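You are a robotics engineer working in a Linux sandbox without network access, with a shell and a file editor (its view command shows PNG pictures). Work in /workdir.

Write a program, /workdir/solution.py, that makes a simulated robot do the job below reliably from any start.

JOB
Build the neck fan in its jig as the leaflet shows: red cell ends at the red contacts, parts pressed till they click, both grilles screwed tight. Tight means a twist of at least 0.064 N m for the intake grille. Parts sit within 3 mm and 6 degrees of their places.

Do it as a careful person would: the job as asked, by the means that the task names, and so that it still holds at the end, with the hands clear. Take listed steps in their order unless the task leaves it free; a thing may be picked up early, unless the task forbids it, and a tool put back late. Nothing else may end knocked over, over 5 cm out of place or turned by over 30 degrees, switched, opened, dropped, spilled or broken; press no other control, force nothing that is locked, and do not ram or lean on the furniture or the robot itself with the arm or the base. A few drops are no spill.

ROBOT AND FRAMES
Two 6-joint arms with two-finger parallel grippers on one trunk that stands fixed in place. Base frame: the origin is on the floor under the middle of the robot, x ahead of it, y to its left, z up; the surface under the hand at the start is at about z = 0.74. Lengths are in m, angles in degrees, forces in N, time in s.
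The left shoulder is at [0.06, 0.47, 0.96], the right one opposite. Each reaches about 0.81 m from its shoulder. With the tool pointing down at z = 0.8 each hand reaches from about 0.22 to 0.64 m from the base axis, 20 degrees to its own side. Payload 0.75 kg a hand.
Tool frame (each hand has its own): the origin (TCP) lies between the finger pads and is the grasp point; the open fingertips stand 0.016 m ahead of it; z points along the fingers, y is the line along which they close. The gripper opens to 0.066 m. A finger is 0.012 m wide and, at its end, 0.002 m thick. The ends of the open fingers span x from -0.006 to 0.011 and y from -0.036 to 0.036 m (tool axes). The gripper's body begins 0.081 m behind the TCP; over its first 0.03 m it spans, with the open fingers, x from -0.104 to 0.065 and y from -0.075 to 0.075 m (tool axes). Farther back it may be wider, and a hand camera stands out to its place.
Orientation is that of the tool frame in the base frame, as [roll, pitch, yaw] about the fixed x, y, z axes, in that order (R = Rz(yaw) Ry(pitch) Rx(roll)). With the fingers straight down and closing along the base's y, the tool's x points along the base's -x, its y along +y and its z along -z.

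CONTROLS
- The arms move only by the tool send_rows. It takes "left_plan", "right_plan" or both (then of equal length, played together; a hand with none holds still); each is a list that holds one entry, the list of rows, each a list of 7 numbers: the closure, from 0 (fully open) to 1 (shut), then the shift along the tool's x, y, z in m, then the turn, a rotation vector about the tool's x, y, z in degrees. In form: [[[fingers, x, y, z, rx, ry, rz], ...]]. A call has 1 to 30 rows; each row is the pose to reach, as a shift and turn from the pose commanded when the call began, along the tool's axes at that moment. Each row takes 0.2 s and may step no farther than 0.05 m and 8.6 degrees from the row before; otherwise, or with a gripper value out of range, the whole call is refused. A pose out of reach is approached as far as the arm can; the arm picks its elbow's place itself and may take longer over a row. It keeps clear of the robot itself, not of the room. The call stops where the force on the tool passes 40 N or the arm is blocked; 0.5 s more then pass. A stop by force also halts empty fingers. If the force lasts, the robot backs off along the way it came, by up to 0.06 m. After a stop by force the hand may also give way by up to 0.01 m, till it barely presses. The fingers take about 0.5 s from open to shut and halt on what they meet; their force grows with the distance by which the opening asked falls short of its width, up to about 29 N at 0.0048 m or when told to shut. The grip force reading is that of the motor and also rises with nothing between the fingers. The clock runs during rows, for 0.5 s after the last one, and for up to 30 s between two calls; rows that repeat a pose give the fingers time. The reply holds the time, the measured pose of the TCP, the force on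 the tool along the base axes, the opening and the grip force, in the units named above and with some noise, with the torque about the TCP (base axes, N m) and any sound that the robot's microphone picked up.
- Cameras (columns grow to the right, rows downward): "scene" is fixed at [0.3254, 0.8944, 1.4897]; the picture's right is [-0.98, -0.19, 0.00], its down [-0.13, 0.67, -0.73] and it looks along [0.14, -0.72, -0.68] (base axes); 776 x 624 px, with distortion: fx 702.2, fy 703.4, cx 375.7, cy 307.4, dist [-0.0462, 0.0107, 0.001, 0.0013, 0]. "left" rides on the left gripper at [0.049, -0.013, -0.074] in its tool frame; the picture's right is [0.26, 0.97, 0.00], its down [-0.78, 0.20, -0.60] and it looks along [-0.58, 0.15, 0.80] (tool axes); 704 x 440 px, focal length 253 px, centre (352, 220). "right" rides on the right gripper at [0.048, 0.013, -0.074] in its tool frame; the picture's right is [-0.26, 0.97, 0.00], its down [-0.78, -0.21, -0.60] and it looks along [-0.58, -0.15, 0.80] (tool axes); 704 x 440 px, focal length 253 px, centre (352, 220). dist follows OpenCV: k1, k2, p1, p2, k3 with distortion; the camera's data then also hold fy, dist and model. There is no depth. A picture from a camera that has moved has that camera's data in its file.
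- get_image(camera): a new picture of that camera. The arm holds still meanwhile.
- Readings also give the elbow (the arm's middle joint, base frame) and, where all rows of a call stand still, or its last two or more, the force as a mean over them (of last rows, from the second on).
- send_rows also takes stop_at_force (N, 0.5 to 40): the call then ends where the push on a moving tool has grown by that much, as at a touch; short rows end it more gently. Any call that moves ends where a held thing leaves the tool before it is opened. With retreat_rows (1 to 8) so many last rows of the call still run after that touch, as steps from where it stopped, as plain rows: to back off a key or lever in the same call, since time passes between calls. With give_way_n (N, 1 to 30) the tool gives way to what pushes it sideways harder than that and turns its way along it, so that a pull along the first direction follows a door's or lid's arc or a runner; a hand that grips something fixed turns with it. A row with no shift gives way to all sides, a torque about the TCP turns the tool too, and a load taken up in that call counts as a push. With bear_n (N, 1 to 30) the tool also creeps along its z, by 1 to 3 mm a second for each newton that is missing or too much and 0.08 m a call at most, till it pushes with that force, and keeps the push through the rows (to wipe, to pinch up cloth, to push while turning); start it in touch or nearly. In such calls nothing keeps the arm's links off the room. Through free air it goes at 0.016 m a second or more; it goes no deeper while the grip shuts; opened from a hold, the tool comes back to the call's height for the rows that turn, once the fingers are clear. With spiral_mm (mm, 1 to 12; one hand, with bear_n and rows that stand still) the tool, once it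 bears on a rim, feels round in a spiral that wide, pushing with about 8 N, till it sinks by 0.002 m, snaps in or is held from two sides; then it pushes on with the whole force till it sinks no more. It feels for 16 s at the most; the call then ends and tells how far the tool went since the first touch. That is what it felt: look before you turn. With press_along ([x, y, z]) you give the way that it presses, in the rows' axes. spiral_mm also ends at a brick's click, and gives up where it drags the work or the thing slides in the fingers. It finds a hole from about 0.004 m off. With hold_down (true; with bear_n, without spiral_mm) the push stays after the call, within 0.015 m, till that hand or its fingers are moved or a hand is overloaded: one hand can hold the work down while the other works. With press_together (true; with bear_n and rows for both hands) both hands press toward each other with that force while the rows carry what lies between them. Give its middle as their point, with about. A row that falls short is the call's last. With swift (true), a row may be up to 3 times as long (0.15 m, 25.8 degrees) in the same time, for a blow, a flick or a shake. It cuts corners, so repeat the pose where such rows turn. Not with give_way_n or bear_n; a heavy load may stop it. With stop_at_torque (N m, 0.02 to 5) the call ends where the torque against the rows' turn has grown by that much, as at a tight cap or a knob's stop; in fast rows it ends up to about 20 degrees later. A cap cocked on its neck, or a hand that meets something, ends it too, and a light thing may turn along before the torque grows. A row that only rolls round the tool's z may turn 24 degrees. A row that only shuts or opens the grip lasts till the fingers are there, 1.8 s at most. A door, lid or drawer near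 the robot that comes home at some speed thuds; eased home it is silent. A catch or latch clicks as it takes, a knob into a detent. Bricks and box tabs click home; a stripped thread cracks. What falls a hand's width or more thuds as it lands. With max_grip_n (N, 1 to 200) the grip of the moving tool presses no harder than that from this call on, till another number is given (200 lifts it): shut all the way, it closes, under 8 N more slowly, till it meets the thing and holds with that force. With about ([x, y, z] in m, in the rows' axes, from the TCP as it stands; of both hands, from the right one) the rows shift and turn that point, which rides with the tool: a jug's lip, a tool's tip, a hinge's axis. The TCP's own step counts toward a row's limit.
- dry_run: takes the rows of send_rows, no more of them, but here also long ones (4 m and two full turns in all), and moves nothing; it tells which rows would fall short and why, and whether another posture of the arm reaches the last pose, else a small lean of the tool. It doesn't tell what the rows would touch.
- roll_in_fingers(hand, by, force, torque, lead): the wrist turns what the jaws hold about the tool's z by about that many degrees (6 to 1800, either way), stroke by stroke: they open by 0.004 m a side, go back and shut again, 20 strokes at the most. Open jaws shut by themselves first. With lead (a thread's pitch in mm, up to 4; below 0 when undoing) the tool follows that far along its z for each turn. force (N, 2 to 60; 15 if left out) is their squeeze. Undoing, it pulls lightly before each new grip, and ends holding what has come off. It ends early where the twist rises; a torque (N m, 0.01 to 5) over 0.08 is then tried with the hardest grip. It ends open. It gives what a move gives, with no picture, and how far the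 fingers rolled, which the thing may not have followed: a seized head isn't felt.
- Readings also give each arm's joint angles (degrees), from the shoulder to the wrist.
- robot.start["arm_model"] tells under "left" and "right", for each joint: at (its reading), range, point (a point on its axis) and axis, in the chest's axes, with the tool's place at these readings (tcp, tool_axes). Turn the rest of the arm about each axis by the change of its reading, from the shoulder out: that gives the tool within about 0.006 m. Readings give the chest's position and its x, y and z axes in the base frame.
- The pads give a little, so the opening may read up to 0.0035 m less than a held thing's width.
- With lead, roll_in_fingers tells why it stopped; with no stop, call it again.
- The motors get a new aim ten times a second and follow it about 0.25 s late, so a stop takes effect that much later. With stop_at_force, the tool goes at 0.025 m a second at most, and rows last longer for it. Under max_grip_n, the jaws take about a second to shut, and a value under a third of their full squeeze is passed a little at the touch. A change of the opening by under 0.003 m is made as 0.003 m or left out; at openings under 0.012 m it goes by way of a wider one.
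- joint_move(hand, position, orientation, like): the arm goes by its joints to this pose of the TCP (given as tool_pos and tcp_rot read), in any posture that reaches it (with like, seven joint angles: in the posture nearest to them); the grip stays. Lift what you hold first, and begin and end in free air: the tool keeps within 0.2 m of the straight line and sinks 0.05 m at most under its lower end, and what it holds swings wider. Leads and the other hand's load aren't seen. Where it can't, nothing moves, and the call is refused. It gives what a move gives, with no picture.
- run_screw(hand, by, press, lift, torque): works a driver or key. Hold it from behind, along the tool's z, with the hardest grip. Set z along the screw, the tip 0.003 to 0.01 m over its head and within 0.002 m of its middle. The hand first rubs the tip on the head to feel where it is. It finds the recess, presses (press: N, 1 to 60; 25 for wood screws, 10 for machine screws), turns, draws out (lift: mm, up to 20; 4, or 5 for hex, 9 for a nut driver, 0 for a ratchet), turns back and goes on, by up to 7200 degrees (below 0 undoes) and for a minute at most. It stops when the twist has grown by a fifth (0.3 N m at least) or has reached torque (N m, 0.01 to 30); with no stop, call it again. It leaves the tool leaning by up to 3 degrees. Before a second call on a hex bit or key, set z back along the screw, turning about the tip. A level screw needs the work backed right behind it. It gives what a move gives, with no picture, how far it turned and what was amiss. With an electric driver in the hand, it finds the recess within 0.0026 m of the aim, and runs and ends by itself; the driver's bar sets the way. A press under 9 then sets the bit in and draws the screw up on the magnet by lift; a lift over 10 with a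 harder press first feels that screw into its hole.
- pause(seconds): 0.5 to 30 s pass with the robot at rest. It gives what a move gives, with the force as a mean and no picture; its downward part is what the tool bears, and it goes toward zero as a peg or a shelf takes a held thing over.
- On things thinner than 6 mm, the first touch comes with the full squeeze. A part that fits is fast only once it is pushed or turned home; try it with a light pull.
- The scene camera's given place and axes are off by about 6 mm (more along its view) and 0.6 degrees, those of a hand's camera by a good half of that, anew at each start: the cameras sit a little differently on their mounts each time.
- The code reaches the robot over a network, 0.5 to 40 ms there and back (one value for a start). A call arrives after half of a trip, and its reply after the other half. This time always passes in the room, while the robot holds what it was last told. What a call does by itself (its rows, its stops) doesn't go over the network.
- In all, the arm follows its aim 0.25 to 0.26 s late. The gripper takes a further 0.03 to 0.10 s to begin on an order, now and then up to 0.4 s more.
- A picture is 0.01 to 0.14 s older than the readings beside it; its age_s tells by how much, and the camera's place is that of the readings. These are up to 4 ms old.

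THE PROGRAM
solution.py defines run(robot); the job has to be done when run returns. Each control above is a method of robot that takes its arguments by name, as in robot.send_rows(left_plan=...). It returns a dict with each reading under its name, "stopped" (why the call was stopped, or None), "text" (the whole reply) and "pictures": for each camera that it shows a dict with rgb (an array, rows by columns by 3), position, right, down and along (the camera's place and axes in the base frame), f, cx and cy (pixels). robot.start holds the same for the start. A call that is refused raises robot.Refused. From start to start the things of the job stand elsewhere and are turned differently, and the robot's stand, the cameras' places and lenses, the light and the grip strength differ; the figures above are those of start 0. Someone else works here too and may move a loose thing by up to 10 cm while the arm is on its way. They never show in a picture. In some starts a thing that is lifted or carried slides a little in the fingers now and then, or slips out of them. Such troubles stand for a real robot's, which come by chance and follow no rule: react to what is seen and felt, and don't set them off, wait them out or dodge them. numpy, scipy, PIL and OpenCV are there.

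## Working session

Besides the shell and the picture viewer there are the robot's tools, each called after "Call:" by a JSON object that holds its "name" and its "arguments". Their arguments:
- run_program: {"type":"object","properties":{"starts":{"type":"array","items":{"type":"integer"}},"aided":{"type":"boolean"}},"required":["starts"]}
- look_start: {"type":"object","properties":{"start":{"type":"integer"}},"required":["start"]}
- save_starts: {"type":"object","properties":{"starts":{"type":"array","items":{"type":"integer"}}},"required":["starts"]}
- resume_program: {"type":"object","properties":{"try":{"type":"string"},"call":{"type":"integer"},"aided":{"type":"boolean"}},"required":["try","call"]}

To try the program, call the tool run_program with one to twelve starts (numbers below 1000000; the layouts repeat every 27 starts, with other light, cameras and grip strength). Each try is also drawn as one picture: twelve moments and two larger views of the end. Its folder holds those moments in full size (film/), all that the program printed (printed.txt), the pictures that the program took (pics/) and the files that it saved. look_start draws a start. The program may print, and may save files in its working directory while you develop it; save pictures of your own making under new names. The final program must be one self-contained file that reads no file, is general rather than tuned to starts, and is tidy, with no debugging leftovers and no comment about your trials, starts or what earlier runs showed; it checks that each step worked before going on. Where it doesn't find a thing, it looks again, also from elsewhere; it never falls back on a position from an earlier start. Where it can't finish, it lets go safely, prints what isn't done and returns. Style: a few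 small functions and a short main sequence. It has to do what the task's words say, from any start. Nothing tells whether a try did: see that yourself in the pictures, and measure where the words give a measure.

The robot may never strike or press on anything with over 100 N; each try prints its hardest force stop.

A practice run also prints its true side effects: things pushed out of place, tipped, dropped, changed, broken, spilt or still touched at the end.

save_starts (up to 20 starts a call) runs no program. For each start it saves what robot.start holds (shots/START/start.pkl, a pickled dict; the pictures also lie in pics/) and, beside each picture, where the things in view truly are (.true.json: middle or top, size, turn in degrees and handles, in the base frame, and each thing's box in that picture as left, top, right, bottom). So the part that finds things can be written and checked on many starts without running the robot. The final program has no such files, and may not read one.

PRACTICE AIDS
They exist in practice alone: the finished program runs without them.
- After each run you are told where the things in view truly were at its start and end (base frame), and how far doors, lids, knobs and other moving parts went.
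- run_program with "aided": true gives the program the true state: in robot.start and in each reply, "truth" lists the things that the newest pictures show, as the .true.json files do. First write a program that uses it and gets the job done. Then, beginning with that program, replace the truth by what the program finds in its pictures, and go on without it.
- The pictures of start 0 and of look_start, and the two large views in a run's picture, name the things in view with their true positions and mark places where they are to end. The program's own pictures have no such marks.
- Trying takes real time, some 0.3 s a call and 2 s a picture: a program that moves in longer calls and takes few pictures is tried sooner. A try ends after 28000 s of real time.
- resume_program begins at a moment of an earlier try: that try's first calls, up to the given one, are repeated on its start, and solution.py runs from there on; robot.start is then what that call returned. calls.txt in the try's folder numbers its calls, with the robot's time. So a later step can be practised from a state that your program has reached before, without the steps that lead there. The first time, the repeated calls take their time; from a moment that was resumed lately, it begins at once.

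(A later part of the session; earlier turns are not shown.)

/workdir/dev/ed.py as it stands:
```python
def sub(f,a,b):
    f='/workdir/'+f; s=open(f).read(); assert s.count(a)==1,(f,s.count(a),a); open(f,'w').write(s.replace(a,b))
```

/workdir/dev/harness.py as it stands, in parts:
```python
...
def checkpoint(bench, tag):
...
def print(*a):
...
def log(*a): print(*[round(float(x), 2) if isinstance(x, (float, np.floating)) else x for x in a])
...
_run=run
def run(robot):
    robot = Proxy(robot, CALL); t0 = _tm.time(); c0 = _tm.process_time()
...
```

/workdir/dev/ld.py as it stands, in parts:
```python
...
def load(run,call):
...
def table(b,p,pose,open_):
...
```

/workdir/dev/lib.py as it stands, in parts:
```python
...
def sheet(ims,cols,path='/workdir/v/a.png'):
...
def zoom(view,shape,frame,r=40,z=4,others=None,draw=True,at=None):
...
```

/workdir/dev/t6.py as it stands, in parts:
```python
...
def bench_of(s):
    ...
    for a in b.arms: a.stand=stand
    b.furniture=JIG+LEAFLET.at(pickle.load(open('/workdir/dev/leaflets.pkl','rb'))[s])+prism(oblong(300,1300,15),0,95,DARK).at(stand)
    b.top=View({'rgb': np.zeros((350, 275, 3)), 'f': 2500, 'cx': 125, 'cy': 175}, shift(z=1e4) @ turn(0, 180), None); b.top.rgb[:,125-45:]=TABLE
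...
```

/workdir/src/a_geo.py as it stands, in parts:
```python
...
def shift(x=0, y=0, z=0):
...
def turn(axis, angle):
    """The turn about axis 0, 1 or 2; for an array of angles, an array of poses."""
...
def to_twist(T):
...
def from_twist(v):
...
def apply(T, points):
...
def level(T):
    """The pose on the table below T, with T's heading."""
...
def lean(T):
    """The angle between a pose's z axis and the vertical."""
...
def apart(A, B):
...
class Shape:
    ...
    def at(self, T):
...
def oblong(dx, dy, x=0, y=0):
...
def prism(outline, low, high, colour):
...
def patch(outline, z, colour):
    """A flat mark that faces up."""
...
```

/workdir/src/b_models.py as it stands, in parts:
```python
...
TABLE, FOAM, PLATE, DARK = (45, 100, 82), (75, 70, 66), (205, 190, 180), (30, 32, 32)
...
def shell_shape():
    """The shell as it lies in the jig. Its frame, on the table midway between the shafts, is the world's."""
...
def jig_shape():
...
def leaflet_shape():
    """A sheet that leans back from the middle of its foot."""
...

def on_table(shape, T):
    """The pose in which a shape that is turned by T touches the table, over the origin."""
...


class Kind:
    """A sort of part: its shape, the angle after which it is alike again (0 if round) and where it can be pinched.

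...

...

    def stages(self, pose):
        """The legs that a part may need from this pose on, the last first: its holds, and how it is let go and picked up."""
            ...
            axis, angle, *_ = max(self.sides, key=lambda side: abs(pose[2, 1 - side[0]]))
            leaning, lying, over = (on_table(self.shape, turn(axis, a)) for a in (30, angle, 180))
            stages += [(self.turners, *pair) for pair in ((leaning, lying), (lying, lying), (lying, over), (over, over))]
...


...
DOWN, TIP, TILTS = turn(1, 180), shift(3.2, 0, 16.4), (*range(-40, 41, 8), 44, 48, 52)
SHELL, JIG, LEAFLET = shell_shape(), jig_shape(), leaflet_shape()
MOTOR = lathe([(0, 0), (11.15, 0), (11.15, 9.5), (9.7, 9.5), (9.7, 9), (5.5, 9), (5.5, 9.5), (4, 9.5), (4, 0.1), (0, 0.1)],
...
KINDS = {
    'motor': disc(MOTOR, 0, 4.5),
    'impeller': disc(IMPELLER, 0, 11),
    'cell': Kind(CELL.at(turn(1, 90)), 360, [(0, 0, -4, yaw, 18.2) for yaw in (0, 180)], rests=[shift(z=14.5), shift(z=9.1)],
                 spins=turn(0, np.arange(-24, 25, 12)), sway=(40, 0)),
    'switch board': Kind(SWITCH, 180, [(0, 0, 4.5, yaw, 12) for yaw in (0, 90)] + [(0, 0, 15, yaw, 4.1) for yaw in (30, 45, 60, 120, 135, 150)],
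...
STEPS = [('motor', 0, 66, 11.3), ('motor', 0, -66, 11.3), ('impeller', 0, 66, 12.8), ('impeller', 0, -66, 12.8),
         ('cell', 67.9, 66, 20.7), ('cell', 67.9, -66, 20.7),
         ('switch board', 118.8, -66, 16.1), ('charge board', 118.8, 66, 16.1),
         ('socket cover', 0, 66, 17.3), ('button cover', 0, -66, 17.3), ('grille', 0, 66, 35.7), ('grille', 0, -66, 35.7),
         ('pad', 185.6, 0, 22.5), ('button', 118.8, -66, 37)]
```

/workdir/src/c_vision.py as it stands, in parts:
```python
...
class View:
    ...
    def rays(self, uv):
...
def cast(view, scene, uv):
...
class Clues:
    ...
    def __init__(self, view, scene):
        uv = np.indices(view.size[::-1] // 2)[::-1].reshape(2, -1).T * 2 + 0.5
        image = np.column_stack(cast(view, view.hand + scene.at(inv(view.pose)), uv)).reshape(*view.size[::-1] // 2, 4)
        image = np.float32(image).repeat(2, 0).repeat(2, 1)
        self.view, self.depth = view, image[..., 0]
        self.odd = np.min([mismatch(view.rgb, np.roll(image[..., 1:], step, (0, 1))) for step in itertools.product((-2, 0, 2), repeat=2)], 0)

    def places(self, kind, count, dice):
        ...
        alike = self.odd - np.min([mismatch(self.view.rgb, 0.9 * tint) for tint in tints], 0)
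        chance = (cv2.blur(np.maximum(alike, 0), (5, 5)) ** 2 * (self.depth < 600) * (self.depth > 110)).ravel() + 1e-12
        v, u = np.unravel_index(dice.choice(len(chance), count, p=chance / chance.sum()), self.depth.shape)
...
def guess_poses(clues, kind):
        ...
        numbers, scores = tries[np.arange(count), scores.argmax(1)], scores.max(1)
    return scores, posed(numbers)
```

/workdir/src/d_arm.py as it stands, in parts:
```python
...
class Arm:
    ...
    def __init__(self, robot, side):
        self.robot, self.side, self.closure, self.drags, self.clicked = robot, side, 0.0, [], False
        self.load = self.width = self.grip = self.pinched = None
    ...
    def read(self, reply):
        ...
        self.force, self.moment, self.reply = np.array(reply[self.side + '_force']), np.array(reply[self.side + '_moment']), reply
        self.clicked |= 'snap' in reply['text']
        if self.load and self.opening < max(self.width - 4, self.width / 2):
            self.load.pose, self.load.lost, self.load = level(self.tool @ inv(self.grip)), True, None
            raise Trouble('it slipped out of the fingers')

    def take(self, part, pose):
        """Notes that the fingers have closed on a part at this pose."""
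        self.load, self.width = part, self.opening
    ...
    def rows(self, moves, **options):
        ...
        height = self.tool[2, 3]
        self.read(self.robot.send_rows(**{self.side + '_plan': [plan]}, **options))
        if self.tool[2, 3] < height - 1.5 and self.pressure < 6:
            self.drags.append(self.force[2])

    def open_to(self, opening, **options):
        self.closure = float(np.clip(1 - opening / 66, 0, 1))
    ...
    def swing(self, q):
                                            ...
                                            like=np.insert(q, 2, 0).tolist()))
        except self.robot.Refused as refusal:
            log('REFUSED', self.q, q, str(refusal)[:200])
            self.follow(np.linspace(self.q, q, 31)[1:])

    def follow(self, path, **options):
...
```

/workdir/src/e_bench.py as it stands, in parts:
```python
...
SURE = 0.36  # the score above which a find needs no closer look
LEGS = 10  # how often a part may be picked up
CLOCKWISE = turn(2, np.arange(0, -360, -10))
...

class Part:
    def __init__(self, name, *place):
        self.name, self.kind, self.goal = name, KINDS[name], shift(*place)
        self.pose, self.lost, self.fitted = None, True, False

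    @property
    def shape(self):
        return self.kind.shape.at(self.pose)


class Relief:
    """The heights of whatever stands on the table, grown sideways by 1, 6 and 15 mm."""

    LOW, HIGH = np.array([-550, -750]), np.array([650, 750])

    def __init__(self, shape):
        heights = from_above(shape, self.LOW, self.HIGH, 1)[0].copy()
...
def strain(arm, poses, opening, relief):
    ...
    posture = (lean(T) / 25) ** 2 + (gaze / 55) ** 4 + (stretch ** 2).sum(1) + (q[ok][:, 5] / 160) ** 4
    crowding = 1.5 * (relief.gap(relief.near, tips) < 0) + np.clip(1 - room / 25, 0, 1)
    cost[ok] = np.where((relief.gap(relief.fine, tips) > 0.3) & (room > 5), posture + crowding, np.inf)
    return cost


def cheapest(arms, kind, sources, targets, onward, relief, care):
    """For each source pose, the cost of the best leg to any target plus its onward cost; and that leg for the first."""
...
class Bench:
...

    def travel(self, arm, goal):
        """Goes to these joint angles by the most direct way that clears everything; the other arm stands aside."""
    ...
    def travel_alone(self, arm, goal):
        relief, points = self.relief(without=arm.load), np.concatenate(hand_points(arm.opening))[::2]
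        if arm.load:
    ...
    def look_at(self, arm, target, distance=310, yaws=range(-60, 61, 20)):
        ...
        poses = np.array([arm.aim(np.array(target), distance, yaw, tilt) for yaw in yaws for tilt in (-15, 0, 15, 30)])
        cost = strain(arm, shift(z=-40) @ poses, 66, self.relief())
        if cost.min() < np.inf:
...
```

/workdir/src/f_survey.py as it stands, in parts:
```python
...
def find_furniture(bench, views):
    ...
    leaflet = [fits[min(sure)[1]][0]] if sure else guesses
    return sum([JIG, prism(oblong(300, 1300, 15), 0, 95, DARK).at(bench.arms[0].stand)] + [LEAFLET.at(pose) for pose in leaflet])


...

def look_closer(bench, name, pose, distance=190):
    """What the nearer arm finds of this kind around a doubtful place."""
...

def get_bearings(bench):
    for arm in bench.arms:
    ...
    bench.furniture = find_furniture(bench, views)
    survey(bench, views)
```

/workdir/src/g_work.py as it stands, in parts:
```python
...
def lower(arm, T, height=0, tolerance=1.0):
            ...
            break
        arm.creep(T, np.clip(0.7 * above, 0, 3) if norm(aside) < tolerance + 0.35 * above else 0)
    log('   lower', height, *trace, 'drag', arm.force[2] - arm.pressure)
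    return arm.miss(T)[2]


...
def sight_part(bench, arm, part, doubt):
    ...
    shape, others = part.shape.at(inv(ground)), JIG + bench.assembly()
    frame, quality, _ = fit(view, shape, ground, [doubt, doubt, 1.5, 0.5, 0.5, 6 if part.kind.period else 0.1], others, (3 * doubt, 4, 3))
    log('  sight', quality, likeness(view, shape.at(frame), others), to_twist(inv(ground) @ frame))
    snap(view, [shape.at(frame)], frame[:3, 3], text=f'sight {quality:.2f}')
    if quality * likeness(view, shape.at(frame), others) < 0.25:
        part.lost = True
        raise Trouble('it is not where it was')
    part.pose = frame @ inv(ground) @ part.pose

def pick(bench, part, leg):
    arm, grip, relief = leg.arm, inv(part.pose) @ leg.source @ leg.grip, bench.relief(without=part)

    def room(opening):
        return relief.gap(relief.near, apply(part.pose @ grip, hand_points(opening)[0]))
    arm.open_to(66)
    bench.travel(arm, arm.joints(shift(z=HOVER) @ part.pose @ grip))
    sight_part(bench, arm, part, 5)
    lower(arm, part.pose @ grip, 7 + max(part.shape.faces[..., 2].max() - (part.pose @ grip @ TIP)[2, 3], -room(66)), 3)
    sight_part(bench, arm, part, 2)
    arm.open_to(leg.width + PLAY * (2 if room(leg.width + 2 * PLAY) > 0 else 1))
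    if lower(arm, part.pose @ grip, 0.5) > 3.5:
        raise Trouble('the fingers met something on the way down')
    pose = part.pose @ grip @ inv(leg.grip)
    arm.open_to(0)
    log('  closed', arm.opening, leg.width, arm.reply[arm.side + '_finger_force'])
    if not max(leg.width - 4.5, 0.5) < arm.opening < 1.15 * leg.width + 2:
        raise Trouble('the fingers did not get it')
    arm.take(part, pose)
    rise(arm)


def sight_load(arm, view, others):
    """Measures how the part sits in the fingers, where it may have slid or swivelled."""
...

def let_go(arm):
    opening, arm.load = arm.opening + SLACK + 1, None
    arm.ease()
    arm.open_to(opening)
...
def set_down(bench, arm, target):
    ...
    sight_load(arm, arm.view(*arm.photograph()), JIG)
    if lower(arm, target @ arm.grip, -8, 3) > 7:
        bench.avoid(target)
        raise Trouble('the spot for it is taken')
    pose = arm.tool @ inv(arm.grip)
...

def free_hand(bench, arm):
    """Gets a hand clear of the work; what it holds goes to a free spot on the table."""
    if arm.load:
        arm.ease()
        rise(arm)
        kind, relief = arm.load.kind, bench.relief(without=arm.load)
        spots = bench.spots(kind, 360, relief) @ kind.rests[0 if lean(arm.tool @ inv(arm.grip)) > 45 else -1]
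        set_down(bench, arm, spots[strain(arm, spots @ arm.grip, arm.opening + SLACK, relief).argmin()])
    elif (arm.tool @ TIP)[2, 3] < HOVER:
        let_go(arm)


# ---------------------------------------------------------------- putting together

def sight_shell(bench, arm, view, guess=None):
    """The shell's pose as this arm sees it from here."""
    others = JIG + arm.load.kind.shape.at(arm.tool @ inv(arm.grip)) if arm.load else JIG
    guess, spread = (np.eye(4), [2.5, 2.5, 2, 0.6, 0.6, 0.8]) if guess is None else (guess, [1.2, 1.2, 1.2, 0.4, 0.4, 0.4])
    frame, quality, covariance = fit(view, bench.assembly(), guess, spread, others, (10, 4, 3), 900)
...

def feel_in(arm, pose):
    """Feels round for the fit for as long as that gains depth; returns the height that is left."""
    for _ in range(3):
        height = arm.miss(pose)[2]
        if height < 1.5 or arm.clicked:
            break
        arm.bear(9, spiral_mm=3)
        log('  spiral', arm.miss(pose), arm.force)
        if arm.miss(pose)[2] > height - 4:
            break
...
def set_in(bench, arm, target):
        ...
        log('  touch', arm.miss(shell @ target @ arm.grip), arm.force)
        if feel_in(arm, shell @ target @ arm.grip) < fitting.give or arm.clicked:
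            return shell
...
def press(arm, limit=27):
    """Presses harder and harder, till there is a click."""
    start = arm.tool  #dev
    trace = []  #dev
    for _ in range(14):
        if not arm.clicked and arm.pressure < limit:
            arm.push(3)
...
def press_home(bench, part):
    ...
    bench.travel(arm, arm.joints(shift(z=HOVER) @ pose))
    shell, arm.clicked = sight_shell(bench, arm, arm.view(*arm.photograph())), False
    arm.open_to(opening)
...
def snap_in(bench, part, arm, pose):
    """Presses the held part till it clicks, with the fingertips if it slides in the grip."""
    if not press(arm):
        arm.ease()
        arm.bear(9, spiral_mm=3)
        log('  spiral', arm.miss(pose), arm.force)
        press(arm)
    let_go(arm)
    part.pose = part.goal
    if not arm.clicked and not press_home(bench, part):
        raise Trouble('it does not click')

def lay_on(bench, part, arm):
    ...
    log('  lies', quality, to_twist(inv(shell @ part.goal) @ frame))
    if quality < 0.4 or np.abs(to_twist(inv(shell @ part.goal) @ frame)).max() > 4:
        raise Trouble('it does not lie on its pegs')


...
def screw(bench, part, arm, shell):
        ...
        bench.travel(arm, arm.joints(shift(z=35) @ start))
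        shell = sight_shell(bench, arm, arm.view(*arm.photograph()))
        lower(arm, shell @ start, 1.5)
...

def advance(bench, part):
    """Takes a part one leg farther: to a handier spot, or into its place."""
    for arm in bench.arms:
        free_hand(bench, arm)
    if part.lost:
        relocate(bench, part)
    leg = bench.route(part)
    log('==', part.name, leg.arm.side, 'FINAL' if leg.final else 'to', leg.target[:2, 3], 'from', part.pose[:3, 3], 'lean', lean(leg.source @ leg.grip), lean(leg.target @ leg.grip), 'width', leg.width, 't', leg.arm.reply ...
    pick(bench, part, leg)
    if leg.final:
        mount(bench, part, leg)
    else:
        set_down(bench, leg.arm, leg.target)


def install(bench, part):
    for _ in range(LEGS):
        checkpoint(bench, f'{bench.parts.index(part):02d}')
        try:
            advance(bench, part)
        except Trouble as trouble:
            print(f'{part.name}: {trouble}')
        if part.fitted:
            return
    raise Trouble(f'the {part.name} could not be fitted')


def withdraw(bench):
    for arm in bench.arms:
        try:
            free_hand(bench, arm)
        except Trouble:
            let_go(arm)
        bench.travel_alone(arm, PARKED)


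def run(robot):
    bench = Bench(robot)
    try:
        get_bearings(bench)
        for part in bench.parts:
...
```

```bash
cd /workdir; cat > /tmp/e2.py <<'E'
import sys; sys.path.insert(0,'/workdir/dev')
from ed import sub
# ---- arm
sub('src/d_arm.py',"self.robot, self.side, self.closure, self.drags, self.clicked = robot, side, 0.0, [], False",
"self.robot, self.side, self.closure, self.drags, self.failures, self.clicked = robot, side, 0.0, [], [], False")
sub('src/d_arm.py',"""        self.clicked |= 'snap' in reply['text']
        if self.load and self.opening < max(self.width - 4, self.width / 2):
            self.load.pose, self.load.lost, self.load = level(self.tool @ inv(self.grip)), True, None
            raise Trouble('it slipped out of the fingers')
""","""        self.clicked |= 'snap' in reply['text']
        if self.load:
            self.load.trail = [(self.tool @ inv(self.grip) @ self.load.kind.middle)[:2, 3]] + self.load.trail[:1]
            if self.opening < max(self.width - 4, self.width / 2):
                self.load.pose, self.load = None, None
                raise Trouble('it slipped out of the fingers')
""")
sub('src/d_arm.py',"""        self.read(self.robot.send_rows(**{self.side + '_plan': [plan]}, **options))
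""","""        try:
            self.read(self.robot.send_rows(**{self.side + '_plan': [plan]}, **options))
        except self.robot.Refused:
            raise Trouble('the arm refused a move')
""")
sub('src/d_arm.py',"""        except self.robot.Refused as refusal:
            log('REFUSED', self.q, q, str(refusal)[:200])
            self.follow(np.linspace(self.q, q, 31)[1:])
""","""        except self.robot.Refused:
            log('REFUSED', self.q, q)
            raise Trouble('the arm found no way')
""")
# ---- bench
s=open('/workdir/src/e_bench.py').read()
a=s.index('class Part:'); b=s.index('class Relief:')
s=s[:a]+'''class Part:
    """A part with its place in the shell. While it is lost it has no pose, only a trail of where it last was."""

    def __init__(self, name, *place):
        self.name, self.kind, self.goal = name, KINDS[name], shift(*place)
        self.pose, self.trail, self.fitted = None, [], False

    @property
    def shape(self):
        return self.kind.shape.at(self.pose)

    def lose(self):
        self.pose, self.trail = None, [(self.pose @ self.kind.middle)[:2, 3]]


'''+s[b:]
s=s.replace("""    crowding = 1.5 * (relief.gap(relief.near, tips) < 0) + np.clip(1 - room / 25, 0, 1)
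""","""    crowding = 1.5 * (relief.gap(relief.near, tips) < 0) + np.clip(1 - room / 25, 0, 1)
    for failed in arm.failures:
        posture += (norm((T - failed)[:, :3, 3], axis=1) < 30) * np.where((T * failed)[:, :3, :3].sum((1, 2)) > 2.7, 3, 1)
""")
a=s.index('def cheapest('); b=s.index('    def travel(self')
s=s[:a]+'''def cheapest(arms, kind, holds, sources, targets, onward, relief):
    """For each source pose, the cost of the best leg to any target plus its onward cost; and that leg for the first."""
    costs, best, final = np.full(len(sources), np.inf), None, onward.max() == 0
    near = np.argsort(onward)[:300]
    ends, awry = targets[near, None] @ kind.spins, np.r_[[0] * len(kind.spins), 3 + np.abs(kind.skews) / 6]
    for arm, (grip, width) in itertools.product(arms, holds):
        pinch = shift(*(grip @ TIP)[:3, 3])
        starts = sources[:, None] @ np.r_[kind.spins, pinch @ turn(2, kind.skews) @ inv(pinch)]
        placing = (1 if final else 0.5) * strain(arm, ends @ grip, width + SLACK, relief) + onward[near, None] + 5 * (width < 6)
        if placing.min() < costs.max():
            picking = 0.5 * strain(arm, starts @ grip, width + PLAY, relief) + awry
            if picking[0].min() + placing.min() < costs[0]:
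                best = Leg(arm, starts[0, picking[0].argmin()], grip, width, ends.reshape(-1, 4, 4)[placing.argmin()], final)
            costs = np.minimum(costs, picking.min(1) + placing.min())
    return costs, best


class Bench:
    """All that is known of the work place. Bare marks the free table top, in squares of 4 mm."""

    def __init__(self, robot):
        self.arms = [Arm(robot, side) for side in SIGN]
        self.parts = [Part(*step) for step in STEPS]
        self.furniture, self.bare = JIG, None
        self.offsets = itertools.cycle([(0, 0), (60, -90), (-50, 80), (70, 70), (-40, -80)])

    def scene(self, without=None):
        return sum([self.furniture, SHELL] + [p.shape for p in self.parts if p.pose is not None and p is not without])

    def assembly(self):
        return sum([SHELL] + [p.shape for p in self.parts if p.fitted])

    def spots(self, kind, period, relief):
        """Poses on the table in which a part has room around it: the roomiest in each square of 48 mm."""
        room = 4 * cv2.distanceTransform(np.uint8(self.bare & (relief.fine[::4, ::4] == 0)), cv2.DIST_L2, 5)
        outline = np.unique(np.round(np.r_[kind.shape.faces.mean(1), kind.shape.faces[:, 0]] * [1, 1, 0] / 6) * 6, axis=0)
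        squares = np.array([[shift(x + dx, y + dy) for dx in (0, 12, -12, 24) for dy in (0, 12, -12, 24)]
                            for x in range(-168, 220, 48) for y in range(-432, 433, 48)])
        spots = []
        for yaw in range(0, period or 1, 30):
            i, j = np.moveaxis((apply(squares @ turn(2, yaw), outline)[..., :2] - Relief.LOW) // 4, -1, 0).astype(int)
            least = np.minimum(room[j, i].min(-1), 32)
            spots.append(squares[np.arange(len(squares)), least.argmax(1)][least.max(1) >= 12] @ turn(2, yaw))
        return np.concatenate(spots)

    def route(self, part):
        """The next leg of the part's best way: straight to its place, or by way of free spots on the table."""
        kind, relief, stages = part.kind, Relief(self.scene(without=part)), part.kind.stages(part.pose)
        spots = self.spots(kind, 360 if len(stages) > 3 else kind.period, relief)
        onward, legs = np.zeros(1), []
        for holds, release, rest in stages:
            costs, leg = cheapest(self.arms, kind, holds, np.r_[[part.pose], spots @ rest],
                                  spots @ release if legs else part.goal[None], onward, relief)
            onward = np.minimum(costs[1:] + 1.5, onward if legs and release is rest else np.inf)
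            legs.append((costs[0], leg))
            cost, leg = min(legs, key=lambda item: item[0])
            if cost <= onward.min(initial=np.inf):
                break
        if leg is None:
            part.lose()
            raise Trouble('no hand can take it to its place')
        self.cost = cost  #dev
        return leg

'''+s[b:]
s=s.replace("self.relief(without=arm.load)","Relief(self.scene(without=arm.load))").replace("self.relief()","Relief(self.scene())")
open('/workdir/src/e_bench.py','w').write(s)
# ---- survey
sub('src/f_survey.py',"""    return sum([JIG, prism(oblong(300, 1300, 15), 0, 95, DARK).at(bench.arms[0].stand)] + [LEAFLET.at(pose) for pose in leaflet])
""","""    trunk = prism(oblong(300, 1300, 28), 0, 90, DARK).at(level(from_twist(bench.arms[0].errors[6:12]) @ bench.arms[0].stand))
    return sum([JIG, trunk] + [LEAFLET.at(pose) for pose in leaflet])


def find_bare(bench, views):
    \"\"\"Where the table is green, or is covered only by a part that will leave nothing behind.\"\"\"
    red, green, blue = np.moveaxis(mosaic(views).rgb[::-1], -1, 0)
    bare = cv2.morphologyEx(np.uint8((green > red + 10) & (green > blue - 5)), cv2.MORPH_CLOSE, np.ones((5, 5))) > 0
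    parts = sum([JIG] + [p.shape for p in bench.parts if p.pose is not None and p.name != 'cell'])
    return bare | (Relief(parts).wide[::4, ::4] > 0)
""")
s=open('/workdir/src/f_survey.py').read()
a=s.index('def look_closer('); b=s.index('def get_bearings')
s=s[:a]+'''def shoot(bench, place, distance):
    """A view of a place on the table from the nearer arm, or else from the other; None if neither can."""
    for arm in sorted(bench.arms, key=lambda arm: apart(shift(*place), arm.stand @ shift(60, -470 * SIGN[arm.side]))):
        shot = bench.look_at(arm, (*place, 0), distance, range(-120, 121, 20))
        if shot:
            return arm.view(*shot)


def survey(bench, views=()):
    """Looks over the whole table, each time from other places, and gives a pose to each part that is lost."""
    views, missing, known = list(views), [p for p in bench.parts if p.pose is None], [p for p in bench.parts if p.pose is not None]
    names, (dx, dy) = list(dict.fromkeys(part.name for part in missing)), next(bench.offsets)
    for arm in sorted(bench.arms, key=lambda arm: -np.abs(arm.q - PARKED).max()):
        for x, y in ((-140, 110), (0, 220), (170, 230), (200, 420), (40, 420), (-120, 380)):
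            shot = bench.look_at(arm, (x + dx, -(y + dy) * SIGN[arm.side], 0))
            views += [arm.view(*shot)] if shot else []
    finds = [find for view in views for find in finds_in(bench, view, names)]
    for name in names:
        parts = [part for part in missing if part.name == name]
        for score, _, pose in [find for find in distinct(finds, known) if find[1] == name][:len(parts) + 5]:
            if score < SURE and sum(find[0] > SURE and find[1] == name for find in distinct(finds, known)) < len(parts):
                view = shoot(bench, pose[:2, 3], 190)
                finds += finds_in(bench, view, [name], pose[:2, 3], 120) if view else []
        poses = [pose for score, other, pose in distinct(finds, known) if other == name and score > 0.2][:len(parts)]
        for part, pose in zip(parts, sorted(poses, key=lambda pose: -pose[1, 3])):
            part.pose = pose
            log('found', name, to_twist(pose)[[0, 1, 2, 5]], [round(f[0], 2) for f in finds if f[2] is pose])
    return views


def make_out(views, kind, scene):
    """The score and the pose of whatever in these views is most like the part, however it lies."""
    clues, shape, finds = [Clues(view, scene + TOP) for view in views], kind.shape.at(inv(kind.middle)), []
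    for pose in guess_poses(clues, kind)[1][:6]:
        qualities = []
        for view, reaches in itertools.product(views, [(6, 3)] * 2):
            pose, quality, _ = fit(view, shape, pose, [1.5, 1.5, 1.5, 4, 4, 4], scene, reaches, 200)
            qualities.append(quality)
        finds.append((np.mean(qualities) * min(clue.support(kind, pose[None])[0] for clue in clues), pose @ inv(kind.middle)))
    return max(finds, key=lambda find: find[0])


def hunt(bench, part, place, distance):
    """Looks for a part from both sides of a place; returns the score and the pose of the best find."""
    views = [view for side in (0.35, -0.35) for view in [shoot(bench, place + [0, side * distance], distance)] if view]
    for view in views:
        frame, quality, _ = fit(view, JIG + bench.assembly(), np.eye(4), [2.5, 2.5, 2, 0.5, 0.5, 0.6], None, (10, 4, 3), 900)
        view.pose = inv(frame) @ view.pose if quality > 0.6 else view.pose
    checkviews(bench, part, views)  #dev
    return make_out(views, part.kind, bench.scene()) if len(views) > 1 else (0, None)


def relocate(bench, part):
    """Looks for a lost part where it last was, and then all over the table."""
    trail = np.linspace(part.trail[0], part.trail[-1], int(norm(part.trail[0] - part.trail[-1]) / 120 + 1.5)) if part.trail else []
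    for place in [*trail, *np.array([(x, y) for y in (0, -220, 220, -420, 420) for x in (-70, 130)])]:
        score, pose = hunt(bench, part, place, 260)
        log('  hunt', place, score, pose is not None and to_twist(pose))
        if score > 0.05:
            score, pose = hunt(bench, part, (pose @ part.kind.middle)[:2, 3], 170)
            log('  closer', score, pose is not None and to_twist(pose))
        if score > 0.15:
            flat = level(pose) @ part.kind.rests[-1]
            part.pose = flat if pose[2, 2] > 0.97 and abs(pose[2, 3] - flat[2, 3]) < 3 else pose
            return
    for other in bench.parts:
        other.pose = other.pose if other.fitted else None
    survey(bench)
    raise Trouble('it was not found')


'''+s[b:]
s=s.replace("""    survey(bench, views)""","""    bench.bare = find_bare(bench, survey(bench, views))""")
open('/workdir/src/f_survey.py','w').write(s)
sub('src/b_models.py',"SHELL, JIG, LEAFLET = shell_shape(), jig_shape(), leaflet_shape()","SHELL, JIG, LEAFLET, TOP = shell_shape(), jig_shape(), leaflet_shape(), patch(oblong(600, 1300, 100), -0.2, TABLE)")
sub('src/c_vision.py',"    return scores, posed(numbers)","    return np.sort(scores)[::-1], posed(numbers[np.argsort(-scores)])")

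# ---- work
s=open('/workdir/src/g_work.py').read()
s=s.replace("bench.relief(without=part)","Relief(bench.scene(without=part))")
open('/workdir/src/g_work.py','w').write(s)
sub('src/g_work.py',"""        arm.creep(T, np.clip(0.7 * above, 0, 3) if norm(aside) < tolerance + 0.35 * above else 0)
""","""        arm.creep(T, np.clip(0.7 * above, 0, 3) if norm(aside) < tolerance + 0.35 * above else 0)
        if "robot's body" in arm.reply['text']:
            raise Trouble('the hand would meet the trunk')
""")
sub('src/g_work.py',"""    frame, quality, _ = fit(view, shape, ground, [doubt, doubt, 1.5, 0.5, 0.5, 6 if part.kind.period else 0.1], others, (3 * doubt, 4, 3))
""","""    spread = [doubt, doubt, min(part.kind.radius / 20, 1.5), 0.5, 0.5, 6 if part.kind.period or lean(part.pose) > 20 else 0.1]
    frame, quality, _ = fit(view, shape, ground, spread, others, (3 * doubt, 4, 3))
""")
sub('src/g_work.py',"""        part.lost = True
""","""        part.lose()
""")
s=open('/workdir/src/g_work.py').read()
a=s.index('def pick('); b=s.index('def sight_load')
s=s[:a]+'''def pick(bench, part, leg):
    arm, grip, relief = leg.arm, inv(part.pose) @ leg.source @ leg.grip, Relief(bench.scene(without=part))
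    openings = [min(leg.width + PLAY * k, 66) for k in (2, 1)]
    opening = min(openings, key=lambda opening: np.round(strain(arm, part.pose @ grip[None], opening, relief)))
    arm.open_to(opening)
    bench.travel(arm, arm.joints(shift(z=HOVER) @ part.pose @ grip))
    sight_part(bench, arm, part, 5)
    lower(arm, part.pose @ grip, 7 + part.shape.faces[..., 2].max() - (part.pose @ grip @ TIP)[2, 3], 3)
    sight_part(bench, arm, part, 2)
    tool = part.pose @ grip
    part.lose()
    if lower(arm, tool, 0.5) > 3.5:
        raise Trouble('the fingers met something on the way down')
    arm.open_to(0)
    log('  closed', arm.opening, leg.width, arm.reply[arm.side + '_finger_force'], arm.miss(tool))
    if not max(leg.width - 4.5, 0.5) < arm.opening < 1.15 * leg.width + 2:
        raise Trouble('the fingers did not get it')
    arm.take(part, tool @ inv(leg.grip))
    rise(arm)


'''+s[b:]
s=s.replace("""    if lower(arm, target @ arm.grip, -8, 3) > 7:
        bench.avoid(target)
""","""    if lower(arm, target @ arm.grip, -8, 3) > 7:
""")
s=s.replace("""    let_go(arm)
    part.pose = pose if lean(pose) > 45 else level(pose) @ part.kind.rests[-1]
""","""    part.pose = pose if pose[2, 2] < 0.7 else level(pose) @ part.kind.rests[-1]
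    let_go(arm)
""")
a=s.index('def free_hand('); b=s.index('# ---------------------------------------------------------------- putting together')
s=s[:a]+'''def free_hand(bench, arm):
    """Gets a hand clear of the work; what it holds goes to a free spot on the table."""
    if arm.load:
        arm.ease()
        rise(arm)
        kind, relief, pose = arm.load.kind, Relief(bench.scene()), arm.tool @ inv(arm.grip)
        rests = [rest for stage in kind.stages(pose) for rest in stage[1:]]
        spots = (bench.spots(kind, 360, relief)[:, None, None] @ np.array(rests)[:, None] @ kind.spins[::len(kind.spins) // 2 or 1]).reshape(-1, 4, 4)
        costs = strain(arm, spots @ arm.grip, arm.opening + SLACK, relief) + 3 * (1 - spots[:, 2, 2])
        if not np.isfinite(costs).any():
            raise Trouble('there is no spot to put it down')
        arm.failures.append(spots[costs.argmin()] @ arm.grip)
        set_down(bench, arm, spots[costs.argmin()])
    elif (arm.tool @ TIP)[2, 3] < HOVER:
        let_go(arm)


'''+s[b:]
s=s.replace('''def feel_in(arm, pose):''','''def feel_in(arm, pose, force):''').replace('''        arm.bear(9, spiral_mm=3)
        log('  spiral', arm.miss(pose), arm.force)
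        if arm.miss(pose)[2] > height - 4:''','''        arm.bear(force, spiral_mm=3)
        log('  spiral', arm.miss(pose), arm.force)
        if arm.miss(pose)[2] > height - 4:''')
s=s.replace('''    for _ in range(3):
        shell, arm.clicked = align(bench, arm), False''','''    for force in (9, 11, 13):
        shell = align(bench, arm)''').replace("feel_in(arm, shell @ target @ arm.grip) <","feel_in(arm, shell @ target @ arm.grip, force) <")
s=s.replace('''    """Presses harder and harder, till there is a click."""
    start = arm.tool  #dev
''','''    """Presses harder and harder, till there is a click or the fingers slide."""
    start = arm.tool
''').replace("if not arm.clicked and arm.pressure < limit:","if not arm.clicked and arm.pressure < limit and arm.miss(start)[2] > -7:")
s=s.replace("shell, arm.clicked = sight_shell(bench, arm, arm.view(*arm.photograph())), False","shell = sight_shell(bench, arm, arm.view(*arm.photograph()))")
s=s.replace('''    if not press(arm):
        arm.ease()
        arm.bear(9, spiral_mm=3)
        log('  spiral', arm.miss(pose), arm.force)
        press(arm)
    let_go(arm)
    part.pose = part.goal
    if not arm.clicked and not press_home(bench, part):
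        raise''','''    if not press(arm) and arm.miss(pose)[2] > -2:
        arm.ease()
        arm.bear(9, spiral_mm=3)
        log('  spiral', arm.miss(pose), arm.force)
        press(arm)
    part.pose = part.goal
    let_go(arm)
    if not arm.clicked and not press_home(bench, part):
        part.lose()
        raise''')
s=s.replace('''    let_go(arm)
    part.pose = part.goal
    view =''','''    part.pose = part.goal
    let_go(arm)
    view =''').replace('''.max() > 4:
        raise''','''.max() > 4:
        part.lose()
        raise''')
a=s.index('def advance('); b=s.index('def run(robot)')
s=s[:a]+'''def advance(bench, part):
    """Takes a part one leg farther: to a handier spot, or into its place. A pose that fails is shunned afterward."""
    for arm in bench.arms:
        free_hand(bench, arm)
        arm.clicked = False
    if part.pose is None:
        relocate(bench, part)
    leg = bench.route(part)
    log('==', part.name, leg.arm.side, 'FINAL' if leg.final else 'to', leg.target[:2, 3], 'from', part.pose[:3, 3], 'lean', lean(leg.source @ leg.grip), lean(leg.target @ leg.grip), 'width', leg.width, 't', leg.arm.reply['t'], 'cost', bench.cost, 'tilts', np.degrees(np.arccos([min(part.pose[2, 2], 1), min(leg.target[2, 2], 1)])))
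    try:
        pick(bench, part, leg)
        mount(bench, part, leg) if leg.final else set_down(bench, leg.arm, leg.target)
    except Trouble:
        leg.arm.failures.append(min((T @ leg.grip for T in (leg.source, leg.target)), key=lambda T: apart(T, leg.arm.tool)))
        if not (leg.final and leg.arm.clicked):
            raise
        part.pose, part.fitted, leg.arm.load = part.goal, True, None


def install(bench, part):
    for arm in bench.arms:
        arm.failures = []
    for _ in range(LEGS):
        checkpoint(bench, f'{bench.parts.index(part):02d}')
        try:
            advance(bench, part)
        except Trouble as trouble:
            print(f'{part.name}: {trouble}')
        if part.fitted:
            return
    raise Trouble(f'the {part.name} could not be fitted')


def withdraw(bench):
    """Lets go of whatever the hands hold, and takes them out of the way."""
    for arm in bench.arms:
        for _ in range(3):
            try:
                free_hand(bench, arm)
                bench.travel_alone(arm, PARKED)
                break
            except Trouble as trouble:
                print(f'{arm.side} hand: {trouble}')


'''+s[b:]
open('/workdir/src/g_work.py','w').write(s)
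sub('src/e_bench.py','LEGS = 10','LEGS = 14')
E
python /tmp/e2.py; grep -n "relief(\|\.lost\|\.top\b\|TOPPLED\|LYING" src/*.py dev/harness.py
```

```text
src/g_work.py:181:    x, z, opening = FITTINGS[part.name].top
```

```bash
cd /workdir; cat > /tmp/e3.py <<'E'
import sys; sys.path.insert(0,'/workdir/dev')
from ed import sub
sub('src/d_arm.py',"self.load.pose, self.load = None, None","self.load = None")
s=open('/workdir/src/b_models.py').read()
a=s.index('def on_table('); b=s.index('class Kind:')
s=s[:a]+s[b:]
s=s.replace('''    def stages(self, pose):''','''    def on_table(self, T):
        """The pose in which the part touches the table while it leans as at T."""
        T = inv(level(T)) @ T
        return shift(*(self.middle - T @ self.middle)[:2, 3], -apply(T, self.shape.faces)[..., 2].min()) @ T

    def stages(self, pose):''').replace("on_table(self.shape, turn(axis, a))","self.on_table(turn(axis, a))")
open('/workdir/src/b_models.py','w').write(s)
sub('src/g_work.py',"""        kind, relief, pose = arm.load.kind, Relief(bench.scene()), arm.tool @ inv(arm.grip)
        rests = [rest for stage in kind.stages(pose) for rest in stage[1:]]
        spots = (bench.spots(kind, 360, relief)[:, None, None] @ np.array(rests)[:, None] @ kind.spins[::len(kind.spins) // 2 or 1]).reshape(-1, 4, 4)
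""","""        kind, relief = arm.load.kind, Relief(bench.scene())
        spots = np.concatenate(bench.spots(kind, 360, relief)[:, None] @ [kind.rests[-1], kind.on_table(arm.tool @ inv(arm.grip))])
""")
sub('src/e_bench.py',"Relief(self.scene(without=arm.load))","Relief(self.scene())")
sub('src/c_vision.py',"""        image = np.column_stack(cast(view, view.hand + scene.at(inv(view.pose)), uv)).reshape(*view.size[::-1] // 2, 4)
        image = np.float32(image).repeat(2, 0).repeat(2, 1)
        self.view, self.depth = view, image[..., 0]
        self.odd = np.min([mismatch(view.rgb, np.roll(image[..., 1:], step, (0, 1))) for step in itertools.product((-2, 0, 2), repeat=2)], 0)
""","""        depth, paint = cast(view, view.hand + scene.at(inv(view.pose)), uv)
        low = np.abs(apply(view.pose, view.rays(uv) * depth[:, None])[:, 2]) < 50
        image = np.float32(np.c_[depth, low, paint]).reshape(*view.size[::-1] // 2, 5).repeat(2, 0).repeat(2, 1)
        odds = [mismatch(view.rgb, np.roll(image[..., 2:], step, (0, 1))) for step in itertools.product((-2, 0, 2), repeat=2)]
        self.view, self.depth, self.odd = view, image[..., 0], np.min(odds, 0) * image[..., 1]
""")
sub('src/c_vision.py',"(cv2.blur(np.maximum(alike, 0), (5, 5)) ** 2 * (self.depth < 600) * (self.depth > 110)).ravel() + 1e-12","cv2.blur(np.maximum(alike, 0), (5, 5)).ravel().astype(float) ** 2 + 1e-12")
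E
python /tmp/e3.py
cat >> dev/lib.py <<'E'
def checkviews(*a): pass
def checkpoint(*a): pass
E
cat > dev/ld.py <<'E'
from lib import *
import zlib,io,itertools,re,os
def unpick(f):
    class U(pickle.Unpickler):
        def persistent_load(s,i): return None if i=='robot' else itertools.cycle([(60,-90)]) if i=='cycle' else KINDS[i[1:]] if i[0]=='K' else globals()[i[1:]]
    return U(io.BytesIO(zlib.decompress(open(f,'rb').read()))).load()
def load(run,call):
    b=unpick(glob.glob(f'/workdir/runs/{run}/ck_*_{call}.pkl')[0])
    for a in b.arms:
        if not hasattr(a,'failures'): a.failures=[]
    if hasattr(b,'top'):
        r,g,bl=np.moveaxis(b.top.rgb[::-1],-1,0); m=cv2.morphologyEx(np.uint8((g>r+10)&(g>bl-5)),cv2.MORPH_CLOSE,np.ones((5,5)))>0
        b.bare=np.zeros((375,300),bool); b.bare[12:362,12:287]=m
        b.bare|=Relief(sum([JIG]+[p.shape for p in b.parts if p.pose is not None and p.name!='cell'])).wide[::4,::4]>0
        for p in b.parts: p.trail=[]
    return b
def oldview(b,run,n):
    f=glob.glob(f'/workdir/runs/{run}/pics/{n:03d}_*.png')[0]; side=f[:-4].split('_')[-1]; arm=[a for a in b.arms if a.side==side][0]
    last=None
    for l in open(f'/workdir/runs/{run}/replies.txt'):
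        k=int(l.split()[0][1:])
        if k<n and side+'_tool_pos' in l: last=l
    rep={'text':''}
    for key in ('tool_pos','tcp_rot','gripper_width','force','moment'): rep[side+'_'+key]=eval(re.search(side+'_'+key+r': ([^|]*)',last)[1])
    arm.load=None; arm.read(rep); p=json.load(open(f[:-4]+'.json')); p['rgb']=cv2.imread(f)[:,:,::-1]
    return arm.view(p,arm.q,arm.opening)
def table(b,p,pose,open_):
    R=Relief(b.scene(without=p))
    for a in b.arms:
        c=np.array([strain(a,pose@p.kind.spins@g,w+open_,R).min() for g,w in p.kind.holds]).reshape(-1,len(TILTS))
        print(a.side); print(np.where(c>99,99,c).round(1))
def show(views,kind,pose,scene,clues=None,r=45,z=3):
    ims=[]
    for k,v in enumerate(views):
        ims.append(zoom(v,kind.shape,pose,r,z,scene))
        if clues:
            w=View.__new__(View); w.__dict__=dict(v.__dict__); w.rgb=np.dstack([clues[k].odd*255]*3); ims.append(zoom(w,kind.shape,pose,r,z,draw=False))
    return ims
E
cat > /tmp/t1.py <<'E'
import sys; sys.path.insert(0,'/workdir/dev')
from ld import *
b=load('040_start34',210); p=b.parts[1]; p.pose=None; sc=b.scene()
V=[oldview(b,'040_start34',n) for n in (220,227,237)]
ims=[]
for v in V:
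    fr,q,_=fit(v,JIG+b.assembly(),np.eye(4),[2.5,2.5,2,.5,.5,.6],None,(10,4,3),900); print(q,to_twist(fr),v.pose[:3,3])
    if q>.6: v.pose=inv(fr)@v.pose
    t=time.time(); c=Clues(v,sc+TOP); print(time.time()-t)
    ims+=[np.uint8(v.rgb.clip(0,255)),np.uint8(np.dstack([c.odd*255]*3))]
sheet(ims,2)
E
python /tmp/t1.py; grep -oh "[^|]*snap[^|]*" runs/040_start3[58]/replies.txt | sed 's/[0-9.]\+/N/g' | sort | uniq -c
```

```text
0.25106563359735934 [ 0.52 -1.23  1.12  0.65 -0.1   0.14] [-46.27 -46.16 181.06]
1.007629632949829
0 [0. 0. 0. 0. 0. 0.] [182.08 315.02 290.74]
0.20389318466186523
0.0645369239393672 [-0.02  0.44 -0.7   0.12  0.1  -0.05] [-71.25 207.95 315.81]
0.5665526390075684
     15  heard: snap
      5  heard: snap 
```

View /workdir/v/a.png

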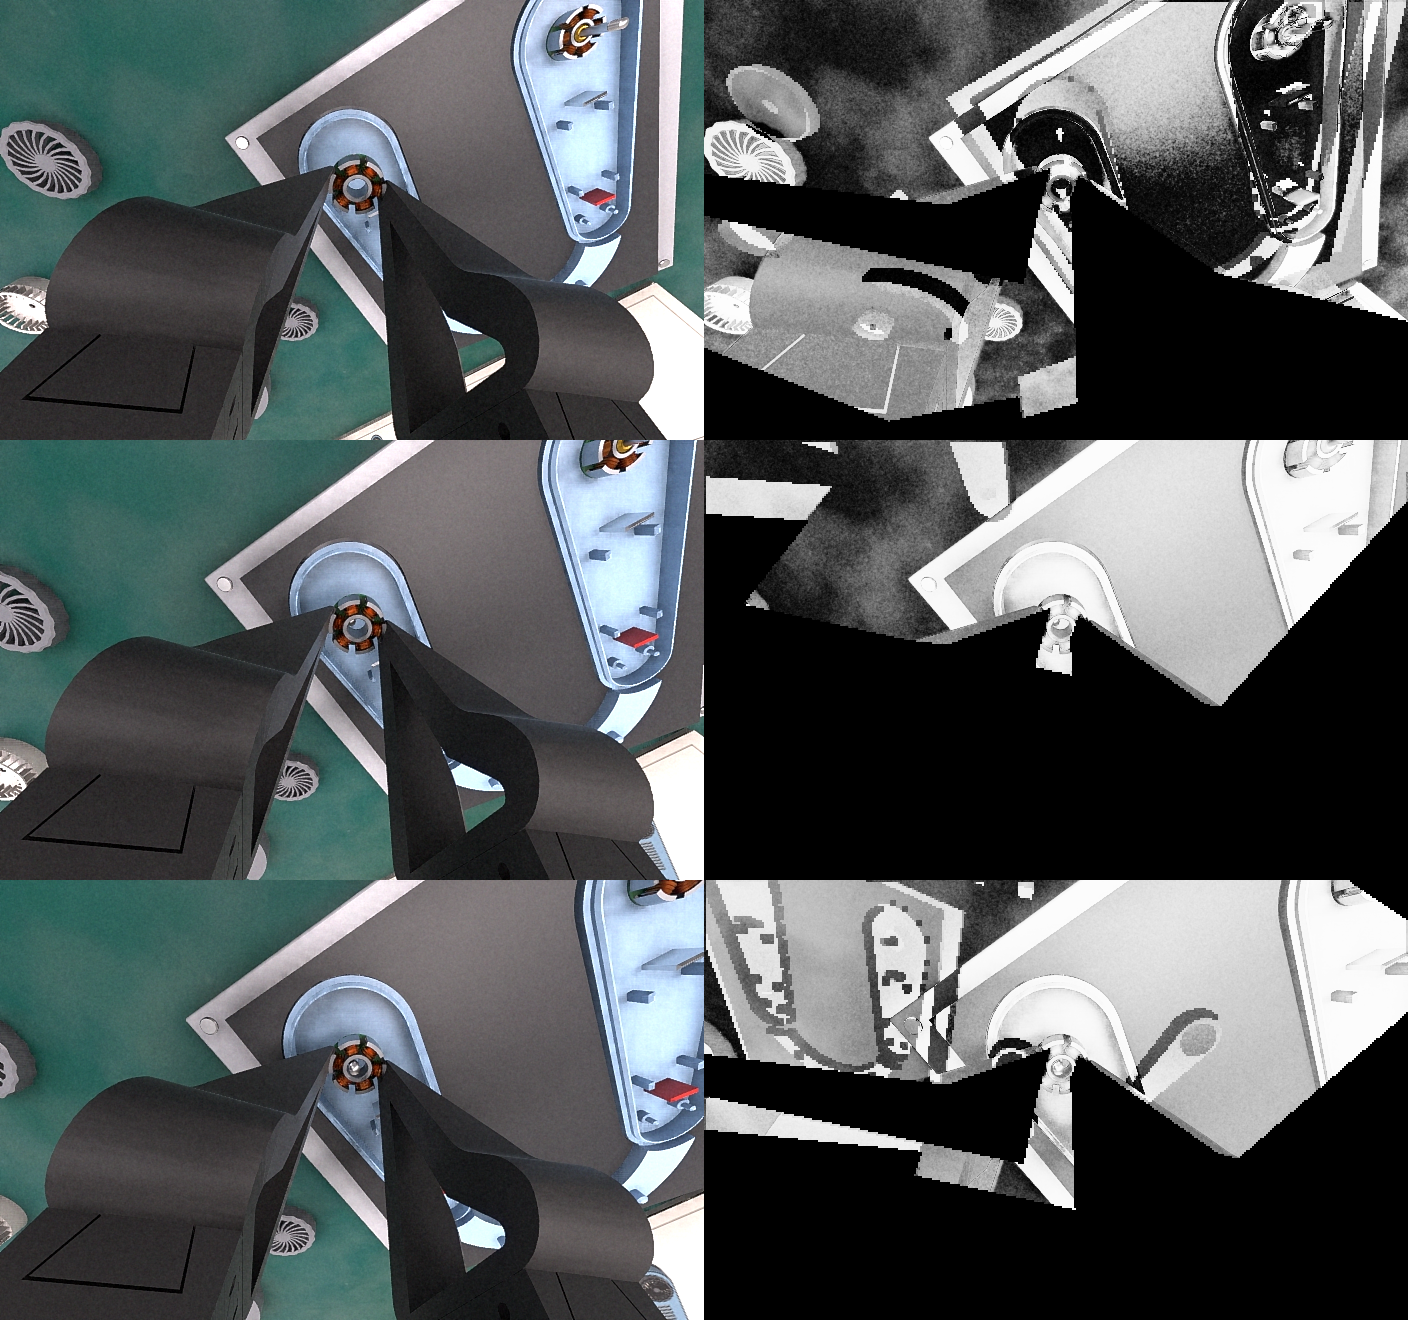

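```bash
cd /workdir; python - <<'E'
import sys; sys.path.insert(0,'/workdir/dev')
from ed import sub
sub('dev/ld.py',"""    f=glob.glob(f'/workdir/runs/{run}/pics/{n:03d}_*.png')[0]; side=""","""    f=sorted(glob.glob(f'/workdir/runs/{run}/pics/*.png'),key=lambda f:int(f.split('/')[-1].split('_')[0]))[3:][images(run).index(n)]; side=""")
sub('dev/ld.py',"def oldview(","""def images(run): return [int(l.split()[0][1:]) for l in open(f'/workdir/runs/{run}/replies.txt') if l.split()[1]=='get_image']
def oldview(""")
E
cat > /tmp/t1.py <<'E'
import sys; sys.path.insert(0,'/workdir/dev')
from ld import *
b=load('040_start34',210); p=b.parts[1]; p.pose=None; sc=b.scene()
I=[n for n in images('040_start34') if n>210]; print(I[:20])
V=[oldview(b,'040_start34',n) for n in I[:2]+I[3:4]]
ims=[]
for v in V:
    fr,q,_=fit(v,JIG+b.assembly(),np.eye(4),[2.5,2.5,2,.5,.5,.6],None,(10,4,3),900); print(q,to_twist(fr),v.pose[:3,3])
    if q>.6: v.pose=inv(fr)@v.pose
    t=time.time(); c=Clues(v,sc+TOP); print(time.time()-t)
    ims+=[np.uint8(v.rgb.clip(0,255)),np.uint8(np.dstack([c.odd*255]*3))]
sheet(ims,2)
E
python /tmp/t1.py
```

```text
[217, 219, 221, 223, 225, 227, 229, 231, 234, 236, 238, 240, 242, 244, 247, 249, 252, 254, 256, 258]
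0.863076433497778 [-1.09  1.77  0.55 -0.12 -0.15 -0.3 ] [-54.27 -37.34 227.79]
1.1264581680297852
0.8304776920051353 [-0.47  0.61 -0.2  -0.2  -0.07 -0.3 ] [-46.27 -46.16 181.06]
1.0080907344818115
0.8830993843780797 [ 1.93  1.06  0.44  0.34 -0.02 -0.14] [-22.19 139.61 293.71]
0.9288806915283203
```

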